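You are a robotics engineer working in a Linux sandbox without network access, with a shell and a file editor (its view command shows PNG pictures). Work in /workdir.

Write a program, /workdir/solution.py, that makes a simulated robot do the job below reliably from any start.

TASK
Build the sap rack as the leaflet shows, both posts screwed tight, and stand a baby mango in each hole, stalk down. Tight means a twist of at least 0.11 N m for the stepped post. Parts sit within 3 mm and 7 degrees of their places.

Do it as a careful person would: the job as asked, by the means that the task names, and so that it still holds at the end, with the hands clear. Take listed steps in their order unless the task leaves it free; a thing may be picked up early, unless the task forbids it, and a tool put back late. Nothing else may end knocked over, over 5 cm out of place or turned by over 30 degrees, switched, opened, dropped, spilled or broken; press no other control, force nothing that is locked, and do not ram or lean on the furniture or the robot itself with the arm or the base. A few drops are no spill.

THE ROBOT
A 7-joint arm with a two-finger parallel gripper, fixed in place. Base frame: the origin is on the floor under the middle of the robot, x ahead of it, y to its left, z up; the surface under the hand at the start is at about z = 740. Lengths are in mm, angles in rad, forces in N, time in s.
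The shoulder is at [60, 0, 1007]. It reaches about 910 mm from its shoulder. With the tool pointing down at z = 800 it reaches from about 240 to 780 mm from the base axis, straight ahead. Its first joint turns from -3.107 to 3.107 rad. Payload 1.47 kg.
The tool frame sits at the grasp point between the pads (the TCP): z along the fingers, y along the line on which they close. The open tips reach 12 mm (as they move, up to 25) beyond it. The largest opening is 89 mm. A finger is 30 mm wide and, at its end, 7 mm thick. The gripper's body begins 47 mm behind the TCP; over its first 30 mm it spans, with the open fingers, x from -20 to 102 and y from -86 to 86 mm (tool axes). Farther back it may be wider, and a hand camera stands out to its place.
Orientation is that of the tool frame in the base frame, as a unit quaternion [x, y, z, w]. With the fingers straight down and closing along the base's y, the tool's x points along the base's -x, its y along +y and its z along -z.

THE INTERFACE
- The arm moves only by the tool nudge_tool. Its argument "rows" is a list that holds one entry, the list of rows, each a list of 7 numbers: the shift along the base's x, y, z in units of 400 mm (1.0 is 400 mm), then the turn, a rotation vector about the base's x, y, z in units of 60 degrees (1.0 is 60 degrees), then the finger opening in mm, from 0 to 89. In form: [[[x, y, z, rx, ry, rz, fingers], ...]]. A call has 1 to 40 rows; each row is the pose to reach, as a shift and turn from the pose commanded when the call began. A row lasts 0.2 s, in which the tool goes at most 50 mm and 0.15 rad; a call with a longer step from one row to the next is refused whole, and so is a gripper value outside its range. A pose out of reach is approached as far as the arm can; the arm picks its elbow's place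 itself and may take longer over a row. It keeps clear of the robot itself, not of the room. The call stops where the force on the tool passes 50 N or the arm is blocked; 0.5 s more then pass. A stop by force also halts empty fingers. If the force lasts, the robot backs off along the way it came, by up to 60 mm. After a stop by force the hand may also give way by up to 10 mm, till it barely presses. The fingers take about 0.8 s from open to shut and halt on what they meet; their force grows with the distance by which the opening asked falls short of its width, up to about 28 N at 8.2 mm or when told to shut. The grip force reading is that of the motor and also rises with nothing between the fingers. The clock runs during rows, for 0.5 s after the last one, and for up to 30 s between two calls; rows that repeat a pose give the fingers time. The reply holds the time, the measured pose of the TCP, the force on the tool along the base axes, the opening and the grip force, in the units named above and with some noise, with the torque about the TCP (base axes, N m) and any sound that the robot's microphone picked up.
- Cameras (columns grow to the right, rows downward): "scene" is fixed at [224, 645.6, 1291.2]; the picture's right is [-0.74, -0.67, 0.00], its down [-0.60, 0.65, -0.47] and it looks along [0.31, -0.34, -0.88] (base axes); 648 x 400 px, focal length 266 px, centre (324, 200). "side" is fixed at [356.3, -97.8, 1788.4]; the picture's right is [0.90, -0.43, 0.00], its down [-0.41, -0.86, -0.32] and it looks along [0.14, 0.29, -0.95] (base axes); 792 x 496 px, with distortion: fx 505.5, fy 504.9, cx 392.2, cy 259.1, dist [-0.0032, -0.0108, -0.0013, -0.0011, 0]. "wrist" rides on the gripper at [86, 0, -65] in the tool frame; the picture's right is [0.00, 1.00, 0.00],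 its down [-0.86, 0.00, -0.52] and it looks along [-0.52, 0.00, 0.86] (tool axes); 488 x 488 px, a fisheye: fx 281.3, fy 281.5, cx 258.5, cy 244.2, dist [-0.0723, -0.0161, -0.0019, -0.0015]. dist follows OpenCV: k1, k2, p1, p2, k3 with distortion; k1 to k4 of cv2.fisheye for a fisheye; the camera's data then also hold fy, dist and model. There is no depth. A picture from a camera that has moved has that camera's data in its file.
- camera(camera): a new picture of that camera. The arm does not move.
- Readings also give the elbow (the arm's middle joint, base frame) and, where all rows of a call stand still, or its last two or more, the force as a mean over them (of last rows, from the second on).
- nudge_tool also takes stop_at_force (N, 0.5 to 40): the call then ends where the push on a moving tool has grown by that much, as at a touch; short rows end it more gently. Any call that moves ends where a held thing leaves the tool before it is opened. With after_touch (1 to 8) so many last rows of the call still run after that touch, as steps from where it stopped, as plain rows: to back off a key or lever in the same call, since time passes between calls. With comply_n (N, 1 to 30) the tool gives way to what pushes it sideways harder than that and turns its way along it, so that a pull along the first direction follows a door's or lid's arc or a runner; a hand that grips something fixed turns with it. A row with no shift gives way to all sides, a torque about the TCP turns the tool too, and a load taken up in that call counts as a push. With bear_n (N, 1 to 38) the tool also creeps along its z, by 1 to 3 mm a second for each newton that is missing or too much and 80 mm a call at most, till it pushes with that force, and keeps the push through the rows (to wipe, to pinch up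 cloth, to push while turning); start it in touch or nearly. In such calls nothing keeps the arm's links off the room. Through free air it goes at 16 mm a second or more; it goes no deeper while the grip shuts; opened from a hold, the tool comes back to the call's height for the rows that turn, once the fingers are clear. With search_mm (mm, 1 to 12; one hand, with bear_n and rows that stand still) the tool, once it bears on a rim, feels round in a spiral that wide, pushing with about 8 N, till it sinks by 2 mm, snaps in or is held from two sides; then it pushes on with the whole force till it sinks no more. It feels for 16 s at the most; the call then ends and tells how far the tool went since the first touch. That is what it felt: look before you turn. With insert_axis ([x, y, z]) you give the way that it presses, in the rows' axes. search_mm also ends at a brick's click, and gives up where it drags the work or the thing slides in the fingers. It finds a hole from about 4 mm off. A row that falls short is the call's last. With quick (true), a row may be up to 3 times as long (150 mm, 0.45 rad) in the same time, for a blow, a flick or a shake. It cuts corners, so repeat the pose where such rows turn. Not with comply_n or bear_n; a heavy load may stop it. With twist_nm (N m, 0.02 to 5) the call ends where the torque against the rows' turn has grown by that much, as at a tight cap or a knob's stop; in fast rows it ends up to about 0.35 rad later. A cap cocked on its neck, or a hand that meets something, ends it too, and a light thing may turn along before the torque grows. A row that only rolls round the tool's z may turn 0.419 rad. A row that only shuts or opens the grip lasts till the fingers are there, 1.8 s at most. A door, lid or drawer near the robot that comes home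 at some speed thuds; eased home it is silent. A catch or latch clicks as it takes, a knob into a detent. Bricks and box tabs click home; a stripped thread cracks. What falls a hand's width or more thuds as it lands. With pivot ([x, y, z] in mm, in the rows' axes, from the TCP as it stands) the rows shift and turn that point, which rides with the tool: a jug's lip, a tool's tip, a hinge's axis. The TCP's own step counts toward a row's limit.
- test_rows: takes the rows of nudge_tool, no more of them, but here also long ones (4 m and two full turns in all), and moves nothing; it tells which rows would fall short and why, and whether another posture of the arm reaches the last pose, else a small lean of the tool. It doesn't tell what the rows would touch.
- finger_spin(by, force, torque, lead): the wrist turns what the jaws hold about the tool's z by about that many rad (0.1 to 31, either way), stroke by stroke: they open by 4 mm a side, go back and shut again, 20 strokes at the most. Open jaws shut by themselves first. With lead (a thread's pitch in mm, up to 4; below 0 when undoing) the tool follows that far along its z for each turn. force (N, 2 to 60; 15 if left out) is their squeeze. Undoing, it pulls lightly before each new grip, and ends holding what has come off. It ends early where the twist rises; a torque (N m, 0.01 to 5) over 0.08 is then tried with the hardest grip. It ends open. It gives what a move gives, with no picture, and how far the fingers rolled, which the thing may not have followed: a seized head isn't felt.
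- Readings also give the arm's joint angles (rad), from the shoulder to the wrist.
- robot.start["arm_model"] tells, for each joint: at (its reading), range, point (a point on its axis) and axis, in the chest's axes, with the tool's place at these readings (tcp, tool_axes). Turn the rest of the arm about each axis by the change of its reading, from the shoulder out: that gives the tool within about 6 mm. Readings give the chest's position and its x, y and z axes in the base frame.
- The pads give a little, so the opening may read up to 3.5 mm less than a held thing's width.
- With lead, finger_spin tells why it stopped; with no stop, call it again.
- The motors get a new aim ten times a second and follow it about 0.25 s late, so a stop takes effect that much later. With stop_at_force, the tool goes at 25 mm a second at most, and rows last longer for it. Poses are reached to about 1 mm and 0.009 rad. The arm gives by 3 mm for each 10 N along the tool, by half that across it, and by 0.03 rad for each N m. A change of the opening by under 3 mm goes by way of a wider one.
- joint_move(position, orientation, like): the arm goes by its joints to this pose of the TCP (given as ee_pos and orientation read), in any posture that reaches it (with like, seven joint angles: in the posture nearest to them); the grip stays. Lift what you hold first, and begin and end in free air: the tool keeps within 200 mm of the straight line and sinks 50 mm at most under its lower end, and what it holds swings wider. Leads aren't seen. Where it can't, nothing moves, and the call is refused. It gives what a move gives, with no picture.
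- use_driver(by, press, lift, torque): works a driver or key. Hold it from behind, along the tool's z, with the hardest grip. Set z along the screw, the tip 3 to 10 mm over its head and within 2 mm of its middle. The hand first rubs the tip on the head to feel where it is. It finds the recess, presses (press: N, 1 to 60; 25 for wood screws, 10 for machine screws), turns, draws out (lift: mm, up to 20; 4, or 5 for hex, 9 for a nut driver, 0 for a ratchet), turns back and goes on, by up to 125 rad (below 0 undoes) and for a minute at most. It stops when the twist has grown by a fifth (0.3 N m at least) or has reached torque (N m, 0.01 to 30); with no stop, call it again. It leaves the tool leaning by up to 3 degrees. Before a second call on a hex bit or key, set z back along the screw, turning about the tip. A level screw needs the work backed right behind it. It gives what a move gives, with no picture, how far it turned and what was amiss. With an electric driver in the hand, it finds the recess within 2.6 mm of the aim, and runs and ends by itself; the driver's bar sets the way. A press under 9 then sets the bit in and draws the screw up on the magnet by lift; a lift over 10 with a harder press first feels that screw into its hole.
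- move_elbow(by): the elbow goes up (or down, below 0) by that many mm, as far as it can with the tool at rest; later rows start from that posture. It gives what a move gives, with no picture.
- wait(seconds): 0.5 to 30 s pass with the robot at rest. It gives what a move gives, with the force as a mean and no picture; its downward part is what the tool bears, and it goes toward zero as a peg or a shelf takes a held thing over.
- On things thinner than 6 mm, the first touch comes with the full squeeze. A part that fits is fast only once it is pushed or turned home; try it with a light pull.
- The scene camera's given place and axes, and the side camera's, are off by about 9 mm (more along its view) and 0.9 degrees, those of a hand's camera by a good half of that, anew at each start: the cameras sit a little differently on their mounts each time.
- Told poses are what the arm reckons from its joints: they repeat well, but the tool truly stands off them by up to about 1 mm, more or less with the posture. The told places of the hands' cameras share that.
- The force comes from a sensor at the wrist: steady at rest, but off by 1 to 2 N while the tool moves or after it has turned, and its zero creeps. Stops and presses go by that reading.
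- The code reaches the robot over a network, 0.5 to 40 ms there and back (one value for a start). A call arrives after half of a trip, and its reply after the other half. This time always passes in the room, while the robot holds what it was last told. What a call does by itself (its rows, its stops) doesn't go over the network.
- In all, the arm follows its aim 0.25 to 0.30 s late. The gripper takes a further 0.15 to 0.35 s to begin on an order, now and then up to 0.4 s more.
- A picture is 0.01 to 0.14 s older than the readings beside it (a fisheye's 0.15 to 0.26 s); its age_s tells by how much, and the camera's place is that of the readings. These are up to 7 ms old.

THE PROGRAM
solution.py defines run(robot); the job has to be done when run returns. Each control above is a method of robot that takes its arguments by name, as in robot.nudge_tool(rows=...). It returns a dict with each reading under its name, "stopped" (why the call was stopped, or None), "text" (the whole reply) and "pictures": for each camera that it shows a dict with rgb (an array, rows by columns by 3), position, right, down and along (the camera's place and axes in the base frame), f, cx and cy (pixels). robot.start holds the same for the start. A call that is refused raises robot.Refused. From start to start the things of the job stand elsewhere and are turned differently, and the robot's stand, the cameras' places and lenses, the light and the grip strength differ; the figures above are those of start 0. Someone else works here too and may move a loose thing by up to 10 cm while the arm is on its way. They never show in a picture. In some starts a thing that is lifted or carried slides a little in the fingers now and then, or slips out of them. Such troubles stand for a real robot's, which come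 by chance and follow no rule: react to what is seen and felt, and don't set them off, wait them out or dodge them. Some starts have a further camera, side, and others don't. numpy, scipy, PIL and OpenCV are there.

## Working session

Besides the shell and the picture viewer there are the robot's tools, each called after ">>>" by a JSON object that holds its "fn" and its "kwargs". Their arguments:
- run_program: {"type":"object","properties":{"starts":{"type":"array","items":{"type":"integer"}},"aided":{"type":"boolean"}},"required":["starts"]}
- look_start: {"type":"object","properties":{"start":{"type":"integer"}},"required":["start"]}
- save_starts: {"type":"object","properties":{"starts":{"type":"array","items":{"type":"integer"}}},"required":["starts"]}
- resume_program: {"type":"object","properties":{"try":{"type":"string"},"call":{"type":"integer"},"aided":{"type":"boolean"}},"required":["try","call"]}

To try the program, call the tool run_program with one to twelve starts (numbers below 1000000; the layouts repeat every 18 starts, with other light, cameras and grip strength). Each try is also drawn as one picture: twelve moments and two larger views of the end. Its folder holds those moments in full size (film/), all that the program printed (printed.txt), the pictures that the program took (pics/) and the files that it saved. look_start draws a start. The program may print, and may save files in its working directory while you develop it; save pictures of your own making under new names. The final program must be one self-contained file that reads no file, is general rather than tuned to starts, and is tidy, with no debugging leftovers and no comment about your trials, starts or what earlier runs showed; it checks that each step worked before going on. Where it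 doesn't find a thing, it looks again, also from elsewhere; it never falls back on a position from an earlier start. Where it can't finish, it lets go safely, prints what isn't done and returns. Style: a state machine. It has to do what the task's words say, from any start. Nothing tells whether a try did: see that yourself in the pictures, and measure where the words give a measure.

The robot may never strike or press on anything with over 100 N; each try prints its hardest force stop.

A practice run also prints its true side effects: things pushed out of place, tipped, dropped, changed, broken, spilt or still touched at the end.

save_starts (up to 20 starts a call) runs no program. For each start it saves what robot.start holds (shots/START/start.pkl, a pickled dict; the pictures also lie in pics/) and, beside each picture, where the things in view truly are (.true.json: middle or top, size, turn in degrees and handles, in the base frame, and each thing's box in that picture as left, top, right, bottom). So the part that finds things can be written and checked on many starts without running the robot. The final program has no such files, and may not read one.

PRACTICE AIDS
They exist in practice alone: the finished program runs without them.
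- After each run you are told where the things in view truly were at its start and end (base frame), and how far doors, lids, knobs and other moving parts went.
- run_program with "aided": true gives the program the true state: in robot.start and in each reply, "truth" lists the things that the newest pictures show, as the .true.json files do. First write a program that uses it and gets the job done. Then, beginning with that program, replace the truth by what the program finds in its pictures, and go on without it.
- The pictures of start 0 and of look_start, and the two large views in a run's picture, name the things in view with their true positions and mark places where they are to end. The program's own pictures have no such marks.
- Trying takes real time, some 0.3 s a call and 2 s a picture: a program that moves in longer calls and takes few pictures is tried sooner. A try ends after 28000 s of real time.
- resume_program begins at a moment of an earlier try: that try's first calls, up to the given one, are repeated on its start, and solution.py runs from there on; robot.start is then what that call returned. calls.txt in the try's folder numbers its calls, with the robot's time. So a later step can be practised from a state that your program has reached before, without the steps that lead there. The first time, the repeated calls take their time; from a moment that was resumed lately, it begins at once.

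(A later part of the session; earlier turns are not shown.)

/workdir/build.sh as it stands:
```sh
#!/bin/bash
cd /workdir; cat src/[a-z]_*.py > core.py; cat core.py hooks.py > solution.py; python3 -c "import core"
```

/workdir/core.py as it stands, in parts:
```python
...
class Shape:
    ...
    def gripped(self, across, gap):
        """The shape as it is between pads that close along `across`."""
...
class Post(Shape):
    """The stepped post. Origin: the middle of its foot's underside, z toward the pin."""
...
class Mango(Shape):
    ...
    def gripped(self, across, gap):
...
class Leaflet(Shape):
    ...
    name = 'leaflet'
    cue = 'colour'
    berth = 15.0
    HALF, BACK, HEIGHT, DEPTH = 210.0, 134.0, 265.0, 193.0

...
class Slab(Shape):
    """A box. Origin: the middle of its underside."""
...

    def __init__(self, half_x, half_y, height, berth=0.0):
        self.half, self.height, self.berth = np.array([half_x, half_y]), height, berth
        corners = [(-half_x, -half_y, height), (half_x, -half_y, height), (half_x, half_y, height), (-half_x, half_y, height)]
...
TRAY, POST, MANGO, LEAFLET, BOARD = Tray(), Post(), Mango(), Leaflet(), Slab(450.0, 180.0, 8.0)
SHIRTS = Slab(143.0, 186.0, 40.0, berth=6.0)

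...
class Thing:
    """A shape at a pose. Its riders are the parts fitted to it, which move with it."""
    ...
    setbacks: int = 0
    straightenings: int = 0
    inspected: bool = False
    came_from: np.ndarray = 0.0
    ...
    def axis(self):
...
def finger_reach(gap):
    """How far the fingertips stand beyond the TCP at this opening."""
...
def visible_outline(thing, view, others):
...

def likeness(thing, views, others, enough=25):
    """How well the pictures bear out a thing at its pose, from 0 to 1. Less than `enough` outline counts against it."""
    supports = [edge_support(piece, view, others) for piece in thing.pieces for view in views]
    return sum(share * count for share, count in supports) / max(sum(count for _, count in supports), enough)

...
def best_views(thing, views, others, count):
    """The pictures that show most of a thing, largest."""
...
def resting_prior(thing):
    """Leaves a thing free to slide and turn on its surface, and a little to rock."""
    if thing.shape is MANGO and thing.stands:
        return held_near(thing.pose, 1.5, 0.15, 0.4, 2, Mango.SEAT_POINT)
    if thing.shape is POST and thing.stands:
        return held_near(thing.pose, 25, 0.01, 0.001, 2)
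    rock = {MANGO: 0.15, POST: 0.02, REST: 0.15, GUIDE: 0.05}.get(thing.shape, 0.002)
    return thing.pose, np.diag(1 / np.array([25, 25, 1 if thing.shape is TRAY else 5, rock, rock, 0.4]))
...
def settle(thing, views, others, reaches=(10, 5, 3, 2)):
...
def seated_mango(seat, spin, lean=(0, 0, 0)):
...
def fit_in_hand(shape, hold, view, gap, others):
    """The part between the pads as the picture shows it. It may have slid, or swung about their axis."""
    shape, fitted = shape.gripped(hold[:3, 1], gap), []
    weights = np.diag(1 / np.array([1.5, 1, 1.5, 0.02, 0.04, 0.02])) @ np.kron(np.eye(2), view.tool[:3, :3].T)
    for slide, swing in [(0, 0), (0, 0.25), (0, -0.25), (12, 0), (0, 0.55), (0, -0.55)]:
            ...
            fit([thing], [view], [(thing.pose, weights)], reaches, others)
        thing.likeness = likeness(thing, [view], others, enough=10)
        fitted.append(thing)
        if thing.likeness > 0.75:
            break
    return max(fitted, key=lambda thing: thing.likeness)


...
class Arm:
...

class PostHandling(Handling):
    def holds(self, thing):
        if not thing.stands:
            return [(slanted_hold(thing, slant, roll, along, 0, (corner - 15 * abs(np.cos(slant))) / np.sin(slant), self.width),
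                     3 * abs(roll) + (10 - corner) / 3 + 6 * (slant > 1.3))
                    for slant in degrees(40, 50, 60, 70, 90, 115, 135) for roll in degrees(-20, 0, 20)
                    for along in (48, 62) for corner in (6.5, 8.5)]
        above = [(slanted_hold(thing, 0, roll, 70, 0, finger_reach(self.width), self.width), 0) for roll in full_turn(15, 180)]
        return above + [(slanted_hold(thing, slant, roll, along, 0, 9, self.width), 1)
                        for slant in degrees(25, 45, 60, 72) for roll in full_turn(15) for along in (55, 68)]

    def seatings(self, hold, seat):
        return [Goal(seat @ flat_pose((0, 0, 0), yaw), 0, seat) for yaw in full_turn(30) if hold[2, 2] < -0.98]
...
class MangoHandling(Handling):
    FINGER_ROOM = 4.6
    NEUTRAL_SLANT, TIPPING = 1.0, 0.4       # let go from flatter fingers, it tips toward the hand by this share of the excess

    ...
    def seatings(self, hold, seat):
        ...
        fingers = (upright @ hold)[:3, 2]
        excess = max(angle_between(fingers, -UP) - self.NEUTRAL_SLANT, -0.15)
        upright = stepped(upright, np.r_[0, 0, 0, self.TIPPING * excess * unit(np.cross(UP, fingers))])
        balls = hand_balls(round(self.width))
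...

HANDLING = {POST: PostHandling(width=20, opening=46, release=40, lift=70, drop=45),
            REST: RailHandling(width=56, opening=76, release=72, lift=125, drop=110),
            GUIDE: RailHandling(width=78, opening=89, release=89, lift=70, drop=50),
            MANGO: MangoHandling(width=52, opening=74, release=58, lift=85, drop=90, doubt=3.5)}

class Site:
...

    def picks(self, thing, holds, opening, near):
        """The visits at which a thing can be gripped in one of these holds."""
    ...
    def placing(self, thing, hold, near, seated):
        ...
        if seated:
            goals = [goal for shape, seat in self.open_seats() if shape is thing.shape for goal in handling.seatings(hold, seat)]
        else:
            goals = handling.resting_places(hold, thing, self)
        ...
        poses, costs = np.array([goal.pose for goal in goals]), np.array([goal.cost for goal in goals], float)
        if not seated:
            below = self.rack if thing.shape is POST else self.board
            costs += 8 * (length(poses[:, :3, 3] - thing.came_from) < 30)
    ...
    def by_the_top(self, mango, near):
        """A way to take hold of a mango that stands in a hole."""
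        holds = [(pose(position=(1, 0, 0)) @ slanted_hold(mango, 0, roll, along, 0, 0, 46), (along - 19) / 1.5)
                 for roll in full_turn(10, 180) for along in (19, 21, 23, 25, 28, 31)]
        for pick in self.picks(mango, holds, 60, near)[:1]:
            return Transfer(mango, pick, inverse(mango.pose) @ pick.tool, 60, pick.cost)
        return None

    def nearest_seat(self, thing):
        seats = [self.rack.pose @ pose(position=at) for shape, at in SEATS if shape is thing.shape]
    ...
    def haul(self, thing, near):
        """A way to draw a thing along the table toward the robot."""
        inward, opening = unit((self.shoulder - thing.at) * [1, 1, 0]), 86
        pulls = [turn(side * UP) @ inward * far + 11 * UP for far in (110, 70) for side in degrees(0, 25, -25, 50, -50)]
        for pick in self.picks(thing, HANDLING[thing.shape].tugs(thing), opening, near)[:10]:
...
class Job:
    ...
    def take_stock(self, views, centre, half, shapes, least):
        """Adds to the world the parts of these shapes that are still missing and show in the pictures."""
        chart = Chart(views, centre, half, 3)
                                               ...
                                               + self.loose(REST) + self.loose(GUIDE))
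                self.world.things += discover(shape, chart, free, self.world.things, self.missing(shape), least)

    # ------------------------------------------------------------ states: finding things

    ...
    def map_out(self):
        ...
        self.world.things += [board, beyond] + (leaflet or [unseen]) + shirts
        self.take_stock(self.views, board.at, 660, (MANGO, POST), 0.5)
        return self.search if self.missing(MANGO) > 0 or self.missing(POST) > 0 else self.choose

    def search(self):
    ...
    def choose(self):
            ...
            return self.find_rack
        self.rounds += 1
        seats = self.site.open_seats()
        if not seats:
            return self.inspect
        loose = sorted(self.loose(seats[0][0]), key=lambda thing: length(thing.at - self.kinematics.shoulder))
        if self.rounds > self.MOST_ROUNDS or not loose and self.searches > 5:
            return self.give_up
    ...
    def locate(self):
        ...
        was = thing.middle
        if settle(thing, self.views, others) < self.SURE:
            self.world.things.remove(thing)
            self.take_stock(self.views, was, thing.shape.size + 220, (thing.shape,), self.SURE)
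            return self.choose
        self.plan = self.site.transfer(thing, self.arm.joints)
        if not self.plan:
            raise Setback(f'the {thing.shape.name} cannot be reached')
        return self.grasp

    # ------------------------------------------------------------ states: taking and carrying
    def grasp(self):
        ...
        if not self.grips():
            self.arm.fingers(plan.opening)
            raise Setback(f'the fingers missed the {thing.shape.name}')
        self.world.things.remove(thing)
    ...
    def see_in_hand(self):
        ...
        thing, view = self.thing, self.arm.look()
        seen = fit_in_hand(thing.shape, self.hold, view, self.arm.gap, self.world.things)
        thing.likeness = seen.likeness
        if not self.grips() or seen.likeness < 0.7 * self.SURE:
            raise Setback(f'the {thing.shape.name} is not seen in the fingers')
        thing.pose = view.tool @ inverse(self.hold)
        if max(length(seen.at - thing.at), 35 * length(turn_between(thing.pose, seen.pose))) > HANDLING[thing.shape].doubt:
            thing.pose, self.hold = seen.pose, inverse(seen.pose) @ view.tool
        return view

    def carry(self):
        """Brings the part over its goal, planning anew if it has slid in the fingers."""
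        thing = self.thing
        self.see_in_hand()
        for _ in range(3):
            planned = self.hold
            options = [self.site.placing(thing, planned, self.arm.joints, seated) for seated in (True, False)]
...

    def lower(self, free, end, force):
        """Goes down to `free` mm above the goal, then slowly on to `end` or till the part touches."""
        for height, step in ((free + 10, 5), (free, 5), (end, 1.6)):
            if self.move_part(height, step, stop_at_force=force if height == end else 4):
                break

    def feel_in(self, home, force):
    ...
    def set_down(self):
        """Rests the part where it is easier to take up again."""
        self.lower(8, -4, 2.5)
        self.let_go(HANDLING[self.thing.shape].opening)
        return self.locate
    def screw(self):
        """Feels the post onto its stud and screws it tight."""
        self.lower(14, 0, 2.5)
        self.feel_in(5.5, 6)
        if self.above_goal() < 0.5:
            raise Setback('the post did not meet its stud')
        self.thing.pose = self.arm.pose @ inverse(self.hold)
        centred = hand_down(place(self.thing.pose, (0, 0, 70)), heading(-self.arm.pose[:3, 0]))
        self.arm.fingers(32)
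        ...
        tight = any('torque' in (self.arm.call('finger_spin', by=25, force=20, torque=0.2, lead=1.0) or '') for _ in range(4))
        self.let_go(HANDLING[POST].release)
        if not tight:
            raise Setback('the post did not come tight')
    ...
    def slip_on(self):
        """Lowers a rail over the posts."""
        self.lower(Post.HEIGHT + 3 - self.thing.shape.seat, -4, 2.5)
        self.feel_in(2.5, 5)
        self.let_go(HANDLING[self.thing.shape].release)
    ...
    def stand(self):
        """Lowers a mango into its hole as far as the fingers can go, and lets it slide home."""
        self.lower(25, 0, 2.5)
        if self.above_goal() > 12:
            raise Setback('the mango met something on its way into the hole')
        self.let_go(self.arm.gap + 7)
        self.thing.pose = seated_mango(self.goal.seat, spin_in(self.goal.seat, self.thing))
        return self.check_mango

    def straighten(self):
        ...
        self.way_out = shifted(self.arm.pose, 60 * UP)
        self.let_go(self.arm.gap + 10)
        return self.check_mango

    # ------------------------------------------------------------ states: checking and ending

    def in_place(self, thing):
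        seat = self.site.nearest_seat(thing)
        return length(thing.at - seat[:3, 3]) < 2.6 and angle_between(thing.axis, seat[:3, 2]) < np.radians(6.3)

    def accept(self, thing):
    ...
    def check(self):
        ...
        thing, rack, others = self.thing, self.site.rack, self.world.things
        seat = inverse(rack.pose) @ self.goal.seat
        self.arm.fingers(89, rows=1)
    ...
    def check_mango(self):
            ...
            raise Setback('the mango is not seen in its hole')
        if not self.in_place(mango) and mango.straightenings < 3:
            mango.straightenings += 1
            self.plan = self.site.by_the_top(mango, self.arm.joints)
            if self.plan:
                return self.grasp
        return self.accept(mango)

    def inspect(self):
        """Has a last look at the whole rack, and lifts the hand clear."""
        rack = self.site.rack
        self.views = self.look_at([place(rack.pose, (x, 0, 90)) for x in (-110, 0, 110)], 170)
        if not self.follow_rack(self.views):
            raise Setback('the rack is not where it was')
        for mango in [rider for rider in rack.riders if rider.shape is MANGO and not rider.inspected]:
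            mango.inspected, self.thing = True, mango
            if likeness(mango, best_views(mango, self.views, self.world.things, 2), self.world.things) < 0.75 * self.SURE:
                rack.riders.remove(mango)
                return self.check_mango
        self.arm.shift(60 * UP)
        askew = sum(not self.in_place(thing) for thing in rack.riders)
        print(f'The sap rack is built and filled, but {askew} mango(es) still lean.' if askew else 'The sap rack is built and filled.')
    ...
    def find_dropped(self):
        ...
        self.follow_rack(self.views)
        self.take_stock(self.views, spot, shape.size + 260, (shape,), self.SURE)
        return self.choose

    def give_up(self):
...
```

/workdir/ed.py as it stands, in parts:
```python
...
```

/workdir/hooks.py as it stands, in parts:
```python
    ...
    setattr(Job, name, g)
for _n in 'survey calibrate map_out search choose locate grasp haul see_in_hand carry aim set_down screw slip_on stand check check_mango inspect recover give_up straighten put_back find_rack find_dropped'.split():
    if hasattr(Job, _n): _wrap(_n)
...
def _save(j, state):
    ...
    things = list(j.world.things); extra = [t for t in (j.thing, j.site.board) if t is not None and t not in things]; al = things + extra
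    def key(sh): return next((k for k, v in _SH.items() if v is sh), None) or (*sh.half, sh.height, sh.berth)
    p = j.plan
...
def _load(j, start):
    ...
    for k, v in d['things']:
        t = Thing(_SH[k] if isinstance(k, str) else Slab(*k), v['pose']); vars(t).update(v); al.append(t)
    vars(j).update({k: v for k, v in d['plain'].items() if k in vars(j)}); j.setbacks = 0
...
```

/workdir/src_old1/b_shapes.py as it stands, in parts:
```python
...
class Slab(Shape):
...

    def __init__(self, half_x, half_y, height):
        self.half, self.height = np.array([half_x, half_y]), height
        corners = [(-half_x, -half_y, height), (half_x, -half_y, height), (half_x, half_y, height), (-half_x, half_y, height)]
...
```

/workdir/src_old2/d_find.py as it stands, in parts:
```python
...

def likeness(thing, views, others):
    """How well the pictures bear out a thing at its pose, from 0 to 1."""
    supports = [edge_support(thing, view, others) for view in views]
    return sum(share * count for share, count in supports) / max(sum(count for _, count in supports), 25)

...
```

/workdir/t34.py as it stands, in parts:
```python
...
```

```bash
cd /workdir && cp -r src src_old3 && cat > e1.py <<'E'
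from ed import sub
# a. in-hand fit
sub('d','''    """The part between the pads as the picture shows it. It may have slid, or swung about their axis."""
    shape, fitted = shape.gripped(hold[:3, 1], gap), []
''','''    """The part between the pads as the picture shows it, or None if the fingers hide it. It may have slid or swung."""
    shape, fitted = shape.gripped(hold[:3, 1], gap), []
    if len(visible_outline(Thing(shape, view.tool @ inverse(hold)), view, others)[0]) < 20:
        return None
''')
sub('d','''        thing.likeness = likeness(thing, [view], others, enough=10)
        fitted.append(thing)
        if thing.likeness > 0.75:
            break
    return max(fitted, key=lambda thing: thing.likeness)
''','''        thing.likeness = likeness(thing, [view], others)
        fitted.append(thing)
        if thing.likeness > 0.75:
            break
    return max(fitted, key=lambda thing: thing.likeness + 0.12 * (thing is fitted[0]))
''')
sub('d','''def likeness(thing, views, others, enough=25):
    """How well the pictures bear out a thing at its pose, from 0 to 1. Less than `enough` outline counts against it."""''','''def likeness(thing, views, others):
    """How well the pictures bear out a thing at its pose, from 0 to 1. Too little outline in sight counts against it."""''')
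sub('d','for _, count in supports), enough)','for _, count in supports), 25)')
sub('h','''        seen = fit_in_hand(thing.shape, self.hold, view, self.arm.gap, self.world.things)
        thing.likeness = seen.likeness
        if not self.grips() or seen.likeness < 0.7 * self.SURE:
            raise Setback(f'the {thing.shape.name} is not seen in the fingers')
        thing.pose = view.tool @ inverse(self.hold)
        if max(length(seen.at - thing.at), 35 * length(turn_between(thing.pose, seen.pose))) > HANDLING[thing.shape].doubt:
''','''        thing.pose = view.tool @ inverse(self.hold)
        if not self.grips():
            raise Setback(f'the {thing.shape.name} slipped out')
        seen = fit_in_hand(thing.shape, self.hold, view, self.arm.gap, self.world.things)
        if not seen:
            return view
        thing.likeness = seen.likeness
        if seen.likeness < 0.7 * self.SURE:
            raise Setback(f'the {thing.shape.name} is not seen in the fingers')
        if max(length(seen.at - thing.at), 35 * length(turn_between(thing.pose, seen.pose))) > HANDLING[thing.shape].doubt:
''')
# b. screw
sub('h','''    def lower(self, free, end, force):
        """Goes down to `free` mm above the goal, then slowly on to `end` or till the part touches."""
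        for height, step in ((free + 10, 5), (free, 5), (end, 1.6)):
            if self.move_part(height, step, stop_at_force=force if height == end else 4):
                break
''','''    def lower(self, free, end, aside=(0, 0, 0)):
        """Goes down to `free` mm above the goal, then slowly on to `end`. Tells whether the part touched."""
        return any(self.move_part(height, step, aside, stop_at_force=force)
                   for height, step, force in ((free + 10, 5, 4), (free, 5, 4), (end, 1.6, 2.5)))
''')
sub('h','''        self.lower(8, -4, 2.5)
''','''        self.lower(8, -14)
''')
sub('h','''        """Feels the post onto its stud and screws it tight."""
        self.lower(14, 0, 2.5)
        self.feel_in(5.5, 6)
        if self.above_goal() < 0.5:
            raise Setback('the post did not meet its stud')
        self.thing.pose = self.arm.pose @ inverse(self.hold)
        centred''','''        """Touches the tray's floor with the post to learn its height, then feels the post onto its stud."""
        beside = 32 * unit((self.site.rack.at - self.goal.seat[:3, 3]) * [1, 1, 0])
        if not self.lower(8, -12, beside):
            raise Setback('the post did not meet the tray')
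        self.hold = inverse(shifted(self.arm.pose @ inverse(self.hold), -self.above_goal() * UP)) @ self.arm.pose
        self.move_part(24, 5, beside)
        self.lower(14, -3)
        self.feel_in(6, 6)
        return self.tighten

    def tighten(self):
        """Takes a centred grip on the post and screws it tight."""
        self.thing.pose = self.arm.pose @ inverse(self.hold)
        centred''')
sub('h','''        self.lower(Post.HEIGHT + 3 - self.thing.shape.seat, -4, 2.5)
        self.feel_in(2.5, 5)''','''        self.lower(Post.HEIGHT + 3 - self.thing.shape.seat, -4)
        self.feel_in(6, 5)''')
sub('h','self.lower(25, 0, 2.5)','self.lower(25, 0)')
sub('h','''        if thing.shape is MANGO and thing.stands:
            return self.straighten
''','''        if thing.shape is MANGO and thing.stands:
            return self.straighten
        if thing.shape is POST and self.hold[2, 2] < -0.98 and length(thing.at - self.site.nearest_seat(thing)[:3, 3]) < 7:
            return self.tighten
''')
sub('h','seat = inverse(rack.pose) @ self.goal.seat','seat = inverse(rack.pose) @ self.site.nearest_seat(thing)')
sub('h','''        self.let_go(HANDLING[POST].release)
        if not tight:''','''        self.let_go(HANDLING[POST].opening)
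        if not tight:''')
# c. reach
sub('b','''    cue = 'colour'
    berth = 15.0
''','''    cue = 'colour'
    berth = 6.0
''')
sub('b','SHIRTS = Slab(143.0, 186.0, 40.0, berth=6.0)','SHIRTS = Slab(143.0, 186.0, 40.0)')
sub('b','''    def __init__(self, half_x, half_y, height, berth=0.0):
        self.half, self.height, self.berth = np.array([half_x, half_y]), height, berth''','''    def __init__(self, half_x, half_y, height):
        self.half, self.height = np.array([half_x, half_y]), height''')
# d. pre-tilt
sub('g','''    NEUTRAL_SLANT, TIPPING = 1.0, 0.4       # let go from flatter fingers, it tips toward the hand by this share of the excess''','''    NEUTRAL_SLANT = 1.0         # let go from flatter fingers, it tips a little toward the hand''')
sub('g','''        excess = max(angle_between(fingers, -UP) - self.NEUTRAL_SLANT, -0.15)
        upright = stepped(upright, np.r_[0, 0, 0, self.TIPPING * excess * unit(np.cross(UP, fingers))])''','''        tipping = np.clip(0.45 * (angle_between(fingers, -UP) - self.NEUTRAL_SLANT), 0, 0.075)
        upright = stepped(upright, np.r_[0, 0, 0, tipping * unit(np.cross(UP, fingers))])''')
# f. by the top
sub('g','''        """A way to take hold of a mango that stands in a hole."""
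        holds = [(pose(position=(1, 0, 0)) @ slanted_hold(mango, 0, roll, along, 0, 0, 46), (along - 19) / 1.5)
                 for roll in full_turn(10, 180) for along in (19, 21, 23, 25, 28, 31)]
        for pick in self.picks(mango, holds, 60, near)[:1]:
            return Transfer(mango, pick, inverse(mango.pose) @ pick.tool, 60, pick.cost)
        return None''','''        """A way to take hold of a mango that stands in a hole. Where room is short, the hand leans less than it does."""
        upright = np.cross(UP, mango.pose[2, :3])
        holds = [(pose(turn(share * upright), (1, 0, along)) @ slanted_hold(mango, 0, roll, 0, 0, 0, 46), (along - 19) / 1.5 + 3 * share)
                 for roll in full_turn(10, 180) for along in (19, 21, 23, 25, 28, 31, 34) for share in (0, 0.5, 1)]
        for opening in (60, 54):
            for pick in self.picks(mango, holds, opening, near)[:1]:
                return Transfer(mango, pick, inverse(mango.pose) @ pick.tool, opening, pick.cost)
        return None''')
E
python3 e1.py && sed -i "s/(\*sh.half, sh.height, sh.berth)/(*sh.half, sh.height)/; s/Slab(\*k)/Slab(*k[:3])/; s/set_down screw slip_on/set_down screw tighten slip_on/" hooks.py && sed -i "s/Slab(\*k)/Slab(*k[:3])/" snap.py && ./build.sh && cat > t38.py <<'E'
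from snap import *
import os
run='024_start31'; c=max(int(f[2:6]) for f in os.listdir('runs/'+run) if f.startswith('s_'))
S,t,d=snap(run,c)
ms=[r for r in S.rack.riders if r.shape is MANGO]
for m in sorted(ms,key=lambda m:local(S.rack.pose,m.at)[0])[::2]:
    seat=S.nearest_seat(m); old=m.pose; out=''
    for lean in (0.1,0.2,0.28):
        for a in full_turn(45):
            m.pose=seated_mango(seat,spin_in(seat,m),lean*np.array([np.cos(a),np.sin(a),0]))
            X=S.by_the_top(m,Q)
            out+=' --' if not X else ' %.0f/%.0f/%.0f/%d'%(place(X.hold,[0,0,finger_reach(46)])[2],np.degrees(np.arccos(-X.hold[2,2])),np.degrees(np.arccos(abs(X.pick.tool[:3,1]@seat[:3,0]))),X.opening)
        out+='\n'
    m.pose=old; print(local(S.rack.pose,m.at)); print(out)
E
python3 t38.py; sed -i 's/,46)/,34)/' t34.py; python3 t34.py
```

```text
[-151.8   -1.4   72.5]
 21/0/4/60 21/0/6/60 19/2/6/60 21/0/4/60 21/0/6/60 19/8/6/60 28/8/3/60 19/7/4/60
 19/11/4/60 34/5/16/60 34/0/64/60 34/11/36/60 19/12/4/60 31/14/7/60 34/0/58/60 31/12/3/60
 25/0/86/60 -- 34/14/87/60 -- 23/0/86/60 34/18/22/60 34/18/41/60 34/17/17/60

[ 5.1  3.5 71.2]
 21/0/7/60 21/0/14/60 21/4/4/60 21/0/6/60 21/0/4/60 23/0/15/60 19/8/6/60 23/0/17/60
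 21/5/4/60 31/9/14/60 34/0/56/60 34/11/46/60 19/13/4/60 19/14/5/60 19/13/5/60 19/12/6/60
 25/0/86/60 -- -- -- 21/9/86/60 21/18/6/60 34/18/4/54 21/16/5/60

[152.5  -0.   72.5]
 21/0/13/60 21/0/7/60 21/0/5/60 21/0/4/60 21/0/7/60 19/7/13/60 19/8/23/60 19/8/13/60
 19/12/3/60 31/0/8/60 34/0/74/60 34/0/14/60 19/11/3/60 19/13/7/60 19/14/2/60 19/13/2/60
 23/0/87/60 34/7/7/60 34/14/43/60 34/14/17/60 23/0/86/60 21/17/3/60 34/18/38/60 21/18/1/60

024_start34 [322.5 664.5 757.9] [-360.2  226.4   13.9]
 holds 168 reach 48
  floor ok 16
   leaflet [520. 526. 740.] kills 4
   baby mango [282. 605. 770.] kills 8
   stepped post [322. 664. 758.] kills 2
 free 5 picks 5
   slant 115 cost 8 [None, 21]
   slant 135 cost 9 [None, 21]
   slant 115 cost 9 [None, 21]
   slant 135 cost 9 [None, 22]
   slant 135 cost 10 [None, 22]
024_start50 [136.4 661.  757.7] [-519.6   -5.7   13.8]
 holds 168 reach 72
  floor ok 22
   slab [195. 912. 739.] kills 10
   baby mango [198. 590. 769.] kills 4
   stepped post [136. 661. 758.] kills 2
 free 12 picks 12
   slant 90 cost 9 [None, 22]
   slant 115 cost 9 [None, 22]
   slant 115 cost 9 [None, 22]
   slant 90 cost 9 [None, 23]
   slant 90 cost 9 [None, 22]
   slant 90 cost 9 [None, 23]
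```

```bash
cd /workdir && cat > e2.py <<'E'
from ed import sub
sub('g','''            return [(slanted_hold(thing, slant, roll, along, 0, (corner - 15 * abs(np.cos(slant))) / np.sin(slant), self.width),
                     3 * abs(roll) + (10 - corner) / 3 + 6 * (slant > 1.3))
                    for slant in degrees(40, 50, 60, 70, 90, 115, 135) for roll in degrees(-20, 0, 20)
                    for along in (48, 62) for corner in (6.5, 8.5)]
''','''            return self.lying_holds(thing, [0])
''')
sub('g','''class PostHandling(Handling):
''','''class PostHandling(Handling):
    def lying_holds(self, thing, skews):
        """The pads' leading corner reaches `corner` mm past the axis."""
        return [(slanted_hold(thing, slant, roll, along, 0, (corner - 15 * abs(np.cos(slant))) / np.sin(slant), self.width, 0, skew),
                 3 * abs(roll) + 12 * abs(skew) + (10 - corner) / 3 + 6 * (slant > 1.3))
                for slant in degrees(40, 50, 60, 70, 90, 102, 115, 125, 135) for roll in degrees(-20, -10, 0, 10, 20)
                for along in (48, 62) for corner in (6.5, 8.5) for skew in skews]

    def tugs(self, thing):
        return [] if thing.stands else self.lying_holds(thing, degrees(-40, -28, -15, 0, 15, 28, 40))

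''')
sub('g','PostHandling(width=20, opening=46, release=40,','PostHandling(width=20, opening=34, release=34,')
sub('g','MangoHandling(width=52, opening=74,','MangoHandling(width=52, opening=70,')
sub('g','''        inward, opening = unit((self.shoulder - thing.at) * [1, 1, 0]), 86
''','''        inward, opening = unit((self.shoulder - thing.at) * [1, 1, 0]), min(HANDLING[thing.shape].opening + 28, 86)
''')
sub('g','for along in (19, 21, 23, 25, 28, 31, 34) for share','for along in (19, 21, 23, 25, 28, 31, 34, 38) for share')
sub('g','for opening in (60, 54):','for opening in (60, 52):')
sub('g','''    def picks(self, thing, holds, opening, near):''','''    def due(self, thing):
        """The seats that the leaflet's next step has for this thing."""
        seats = self.open_seats()
        return [seat for shape, seat in seats if shape is thing.shape is seats[0][0]]

    def picks(self, thing, holds, opening, near):''')
sub('g','''            goals = [goal for shape, seat in self.open_seats() if shape is thing.shape for goal in handling.seatings(hold, seat)]
''','''            goals = [goal for seat in self.due(thing) for goal in handling.seatings(hold, seat)]
''')
sub('g','''        if not seated:
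            below =''','''        if seated:      # filling the holes side by side leaves each mango room to be straightened
            neighbours = [rider.at for rider in self.rack.riders if rider.shape is MANGO]
            costs += 3 * np.array([all(length(goal.seat[:3, 3] - at) > 100 for at in neighbours) for goal in goals]) * bool(neighbours)
        else:
            below =''')
sub('g','''    def nearest_seat(self, thing):''','''    def blocker(self, thing, near):
        """A loose mango or post that keeps the hand from this thing, or None."""
        for other in list(self.world.things):
            if other.shape in (MANGO, POST) and other not in self.rack.riders + [thing] and length(other.middle - thing.middle) < 250:
                self.world.things.remove(other)
                plan = self.transfer(thing, near)
                self.world.things.append(other)
                if plan:
                    return other
        return None

    def nearest_seat(self, thing):''')
# job
sub('h','''        self.take_stock(self.views, board.at, 660, (MANGO, POST), 0.5)
        return self.search if self.missing(MANGO) > 0 or self.missing(POST) > 0 else self.choose
''','''        return self.take_stock(self.views, board.at, 660, (MANGO, POST), 0.5)
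''')
sub('h','''        """Adds to the world the parts of these shapes that are still missing and show in the pictures."""''',
'''        """Adds to the world the missing parts of these shapes that show in the pictures. Gives the state to go on with."""''')
sub('h','''                self.world.things += discover(shape, chart, free, self.world.things, self.missing(shape), least)
''','''                self.world.things += discover(shape, chart, free, self.world.things, self.missing(shape), least)
        return self.search if any(self.missing(shape) > 0 for shape in shapes) else self.choose
''')
sub('h','''        if settle(thing, self.views, others) < self.SURE:
            self.world.things.remove(thing)
            self.take_stock(self.views, was, thing.shape.size + 220, (thing.shape,), self.SURE)
            return self.choose
        self.plan = self.site.transfer(thing, self.arm.joints)
        if not self.plan:
            raise Setback(f'the {thing.shape.name} cannot be reached')
        return self.grasp
''','''        if settle(thing, self.views, others) < self.SURE or thing.misses > 1:
            self.world.things.remove(thing)
            return self.take_stock(self.views, was, thing.shape.size + 220, (thing.shape,), self.SURE)
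        if not self.site.due(thing) and not thing.in_the_way:
            return self.choose
        self.plan, thing.in_the_way = self.site.transfer(thing, self.arm.joints), False
        if self.plan:
            return self.grasp
        blocker = None if self.site.due(thing) == [] or thing.setbacks > 2 else self.site.blocker(thing, self.arm.joints)
        if not blocker:
            raise Setback(f'the {thing.shape.name} cannot be reached')
        thing.setbacks += 1
        self.thing, blocker.in_the_way = blocker, True
        return self.locate
''')
sub('h','''            self.arm.fingers(plan.opening)
            raise Setback(f'the fingers missed''','''            thing.misses += 1
            self.arm.fingers(plan.opening)
            raise Setback(f'the fingers missed''')
sub('b','''    straightenings: int = 0
''','''    misses: int = 0
    straightenings: int = 0
    in_the_way: bool = False
''')
sub('h','''        self.take_stock(self.views, spot, shape.size + 260, (shape,), self.SURE)
        return self.choose
''','''        return self.take_stock(self.views, spot, shape.size + 260, (shape,), self.SURE)
''')
# inspection
sub('h','''        return length(thing.at - seat[:3, 3]) < 2.6 and angle_between(thing.axis, seat[:3, 2]) < np.radians(6.3)
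''','''        offset, lean = local(seat, thing.at), angle_between(thing.axis, seat[:3, 2])
        return length(offset[:2]) < 2.3 and abs(offset[2]) < 3 and lean < np.radians(7.5 if thing.shape is MANGO else 5)
''')
sub('h','''        if not self.in_place(mango) and mango.straightenings < 3:
            mango.straightenings += 1
            self.plan = self.site.by_the_top(mango, self.arm.joints)
            if self.plan:
                return self.grasp
        return self.accept(mango)
''','''        if not self.in_place(mango) and mango.straightenings < 5:
            mango.straightenings += 1
            self.plan = self.site.by_the_top(mango, self.arm.joints)
            if self.plan:
                return self.grasp
        mango.inspected = True
        return self.accept(mango)
''')
sub('h','''        self.let_go(self.arm.gap + 7)
''','''        self.let_go(self.arm.gap + 7)
        self.doubt_mangoes(within=np.inf)
''')
sub('h','''        self.let_go(self.arm.gap + 10)
        return self.check_mango
''','''        self.let_go(self.arm.gap + 10)
        self.doubt_mangoes(within=100)
        return self.check_mango

    def doubt_mangoes(self, within):
        """Has the mangoes near the last one looked at again in the end, as it may have jolted them."""
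        for mango in self.world.of(MANGO):
            mango.inspected &= length(mango.at - self.thing.at) > within
''')
sub('h','''        """Has a last look at the whole rack, and lifts the hand clear."""
        rack = self.site.rack
        self.views = self.look_at([place(rack.pose, (x, 0, 90)) for x in (-110, 0, 110)], 170)
        if not self.follow_rack(self.views):
            raise Setback('the rack is not where it was')
        for mango in [rider for rider in rack.riders if rider.shape is MANGO and not rider.inspected]:
            mango.inspected, self.thing = True, mango
            if likeness(mango, best_views(mango, self.views, self.world.things, 2), self.world.things) < 0.75 * self.SURE:
                rack.riders.remove(mango)
                return self.check_mango
        self.arm.shift(60 * UP)
''','''        """Has a last look at each mango, and lifts the hand clear."""
        rack = self.site.rack
        doubted = [rider for rider in rack.riders if rider.shape is MANGO and not rider.inspected]
        if doubted:
            self.thing = min(doubted, key=lambda mango: length(mango.at - self.arm.pose[:3, 3]))
            rack.riders.remove(self.thing)
            return self.check_mango
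        self.arm.shift(60 * UP)
''')
sub('h','''        self.rounds += 1
        seats = self.site.open_seats()
        if not seats:
            return self.inspect
''','''        seats = self.site.open_seats()
        if not seats:
            return self.inspect
        self.rounds += 1
''')
E
python3 e2.py && ./build.sh && python3 t38.py && cat > t34.py <<'E'
from snap import *
for run,c in (('024_start34',125),('024_start50',82)):
    S,t,d=snap(run,c); print(run,t.at,local(S.board.pose,t.middle)); why(S,t,HANDLING[POST].holds(t),34)
    t0=time.time(); X=S.haul(t,Q); print(X and (X.cost,X.pull),time.time()-t0); t0=time.time(); X=S.transfer(t,Q); print(X and (X.cost,X.pull),time.time()-t0)
E
python3 t34.py
```

```text
[-151.8   -1.4   72.5]
 21/0/4/60 21/0/6/60 19/2/6/60 21/0/4/60 21/0/6/60 19/8/6/60 28/8/3/60 19/7/4/60
 19/11/4/60 38/0/56/60 34/0/64/60 38/0/53/60 19/12/4/60 31/14/7/60 34/0/58/60 31/12/3/60
 25/0/86/60 38/0/66/60 38/0/64/60 38/0/82/60 23/0/86/60 38/0/67/60 38/0/70/60 38/0/72/60

[ 5.1  3.5 71.2]
 21/0/7/60 21/0/14/60 21/4/4/60 21/0/6/60 21/0/4/60 23/0/15/60 19/8/6/60 23/0/17/60
 21/5/4/60 38/0/64/60 34/0/56/60 38/0/56/60 19/13/4/60 19/14/5/60 19/13/5/60 19/12/6/60
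 25/0/86/60 38/0/74/60 38/0/66/60 38/0/85/60 21/9/86/60 21/18/6/60 38/0/67/60 21/16/5/60

[152.5  -0.   72.5]
 21/0/13/60 21/0/7/60 21/0/5/60 21/0/4/60 21/0/7/60 19/7/13/60 19/8/23/60 19/8/13/60
 19/12/3/60 31/0/8/60 34/0/74/60 34/0/14/60 19/11/3/60 19/13/7/60 19/14/2/60 19/13/2/60
 23/0/87/60 38/0/65/60 38/0/77/60 38/0/82/60 23/0/86/60 21/17/3/60 38/0/63/60 21/18/1/60

024_start34 [322.5 664.5 757.9] [-360.2  226.4   13.9]
 holds 360 reach 124
  floor ok 60
   leaflet [520. 526. 740.] kills 22
   baby mango [282. 605. 770.] kills 29
   stepped post [322. 664. 758.] kills 6
 free 18 picks 18
   slant 115 cost 8 [None, 22]
   slant 125 cost 8 [None, 22]
   slant 135 cost 9 [None, 21]
   slant 115 cost 9 [None, 21]
   slant 135 cost 9 [None, 22]
   slant 125 cost 10 [None, 21]
None 0.8900983333587646
(np.float64(30.034612551118144), None) 0.41452836990356445
024_start50 [136.4 661.  757.7] [-519.6   -5.7   13.8]
 holds 360 reach 192
  floor ok 86
   slab [195. 912. 739.] kills 40
   baby mango [198. 590. 769.] kills 22
   stepped post [136. 661. 758.] kills 6
 free 36 picks 36
   slant 102 cost 8 [None, 22]
   slant 102 cost 8 [None, 22]
   slant 102 cost 9 [None, 21]
   slant 90 cost 9 [None, 22]
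   slant 102 cost 9 [None, 21]
   slant 115 cost 9 [None, 22]
(np.float64(37.1113799017035), array([ -12.6, -109.3,   11. ])) 0.9064478874206543
(np.float64(30.26718790170472), None) 0.6677713394165039
```

```bash
cd /workdir && cat > e3.py <<'E'
from ed import sub
sub('h','''        blocker = None if self.site.due(thing) == [] or thing.setbacks > 2 else self.site.blocker(thing, self.arm.joints)
''','''        blocker = self.site.due(thing) and thing.setbacks < 3 and self.site.blocker(thing, self.arm.joints)
''')
sub('g','''        holds = [(pose(turn(share * upright), (1, 0, along)) @ slanted_hold(mango, 0, roll, 0, 0, 0, 46), (along - 19) / 1.5 + 3 * share)
''','''        holds = [(pose(turn(share * upright), (along / 15, 0, along)) @ slanted_hold(mango, 0, roll, 0, 0, 0, 46), along / 1.5 + 3 * share)
''')
E
python3 e3.py && cp hooks.py hooks_base.py && cat >> hooks.py <<'E'
_btt = Site.by_the_top
def _by(self, mango, near):
    real = self.picks
    if mango.straightenings == 1:
        self.picks = lambda t, holds, o, n: real(t, [h for h in holds if place(h[0], [0, 0, finger_reach(46)])[2] > 33], o, n)
    try: X = _btt(self, mango, near)
    finally: self.picks = real
    if X: note('   top', place(X.hold, [0, 0, finger_reach(46)]))
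    return X
Site.by_the_top = _by
E
./build.sh; python3 t13.py "[0,2,4,8,13,14]"
```

```text
0: | p0 2 L1 867 | p25 13S L3 925 | p0 1 L1 867 | r0 1 L1 901 | r0 2 L2 899 | m58 6 L1 956 | m66 7 L4 955 | m58 7 L2 956 | m66 8 L2 960 | m125 16S L4 960 | m58 7 L4 1010
2: | p0 2 L2 890 | p45 13S L1 876 | p0 2 L1 867 | r0 1 L1 901 | r0 2 L2 899 | m58 6 L2 956 | m66 7 L4 955 | m58 7 L4 956 | m58 7 L3 956 | m125 18S L4 925 | m58 7 L2 956
4: | p0 2 L2 890 | p50 14S L4 890 | p0 2 L1 867 | r0 6 L1 905 | r0 2 L2 899 | m58 8 L3 960 | m58 8 L2 956 | m58 7 L3 956 | m58 7 L2 1010 | m105 15S L5 890 | m58 7 L3 960
8: | p60 14S L2 890 | p0 2 L1 867 | p60 13S L4 894 | p0 2 L1 867 | r0 4 L1 901 | r0 2 L2 899 | m58 8 L3 960 | m58 8 L2 956 | m58 6 L3 960 | m66 9 L2 955 | m105 16S L5 890 | m58 7 L3 960
13: | p0 1 L1 867 | p60 13S L4 890 | p0 2 L1 867 | r0 1 L1 901 | r0 2 L2 899 | m58 6 L3 956 | m58 7 L4 956 | m58 6 L1 956 | m66 12 L2 960 | m84 14 L1 957
14: | p0 1 L1 867 | p60 14S L4 890 | p0 2 L1 867 | r0 2 L1 905 | r0 2 L2 899 | m58 6 L1 956 | m58 7 L2 956 | m58 7 L4 956 | m84 11 L2 960 | m125 17S L4 960 | m58 6 L4 956
```

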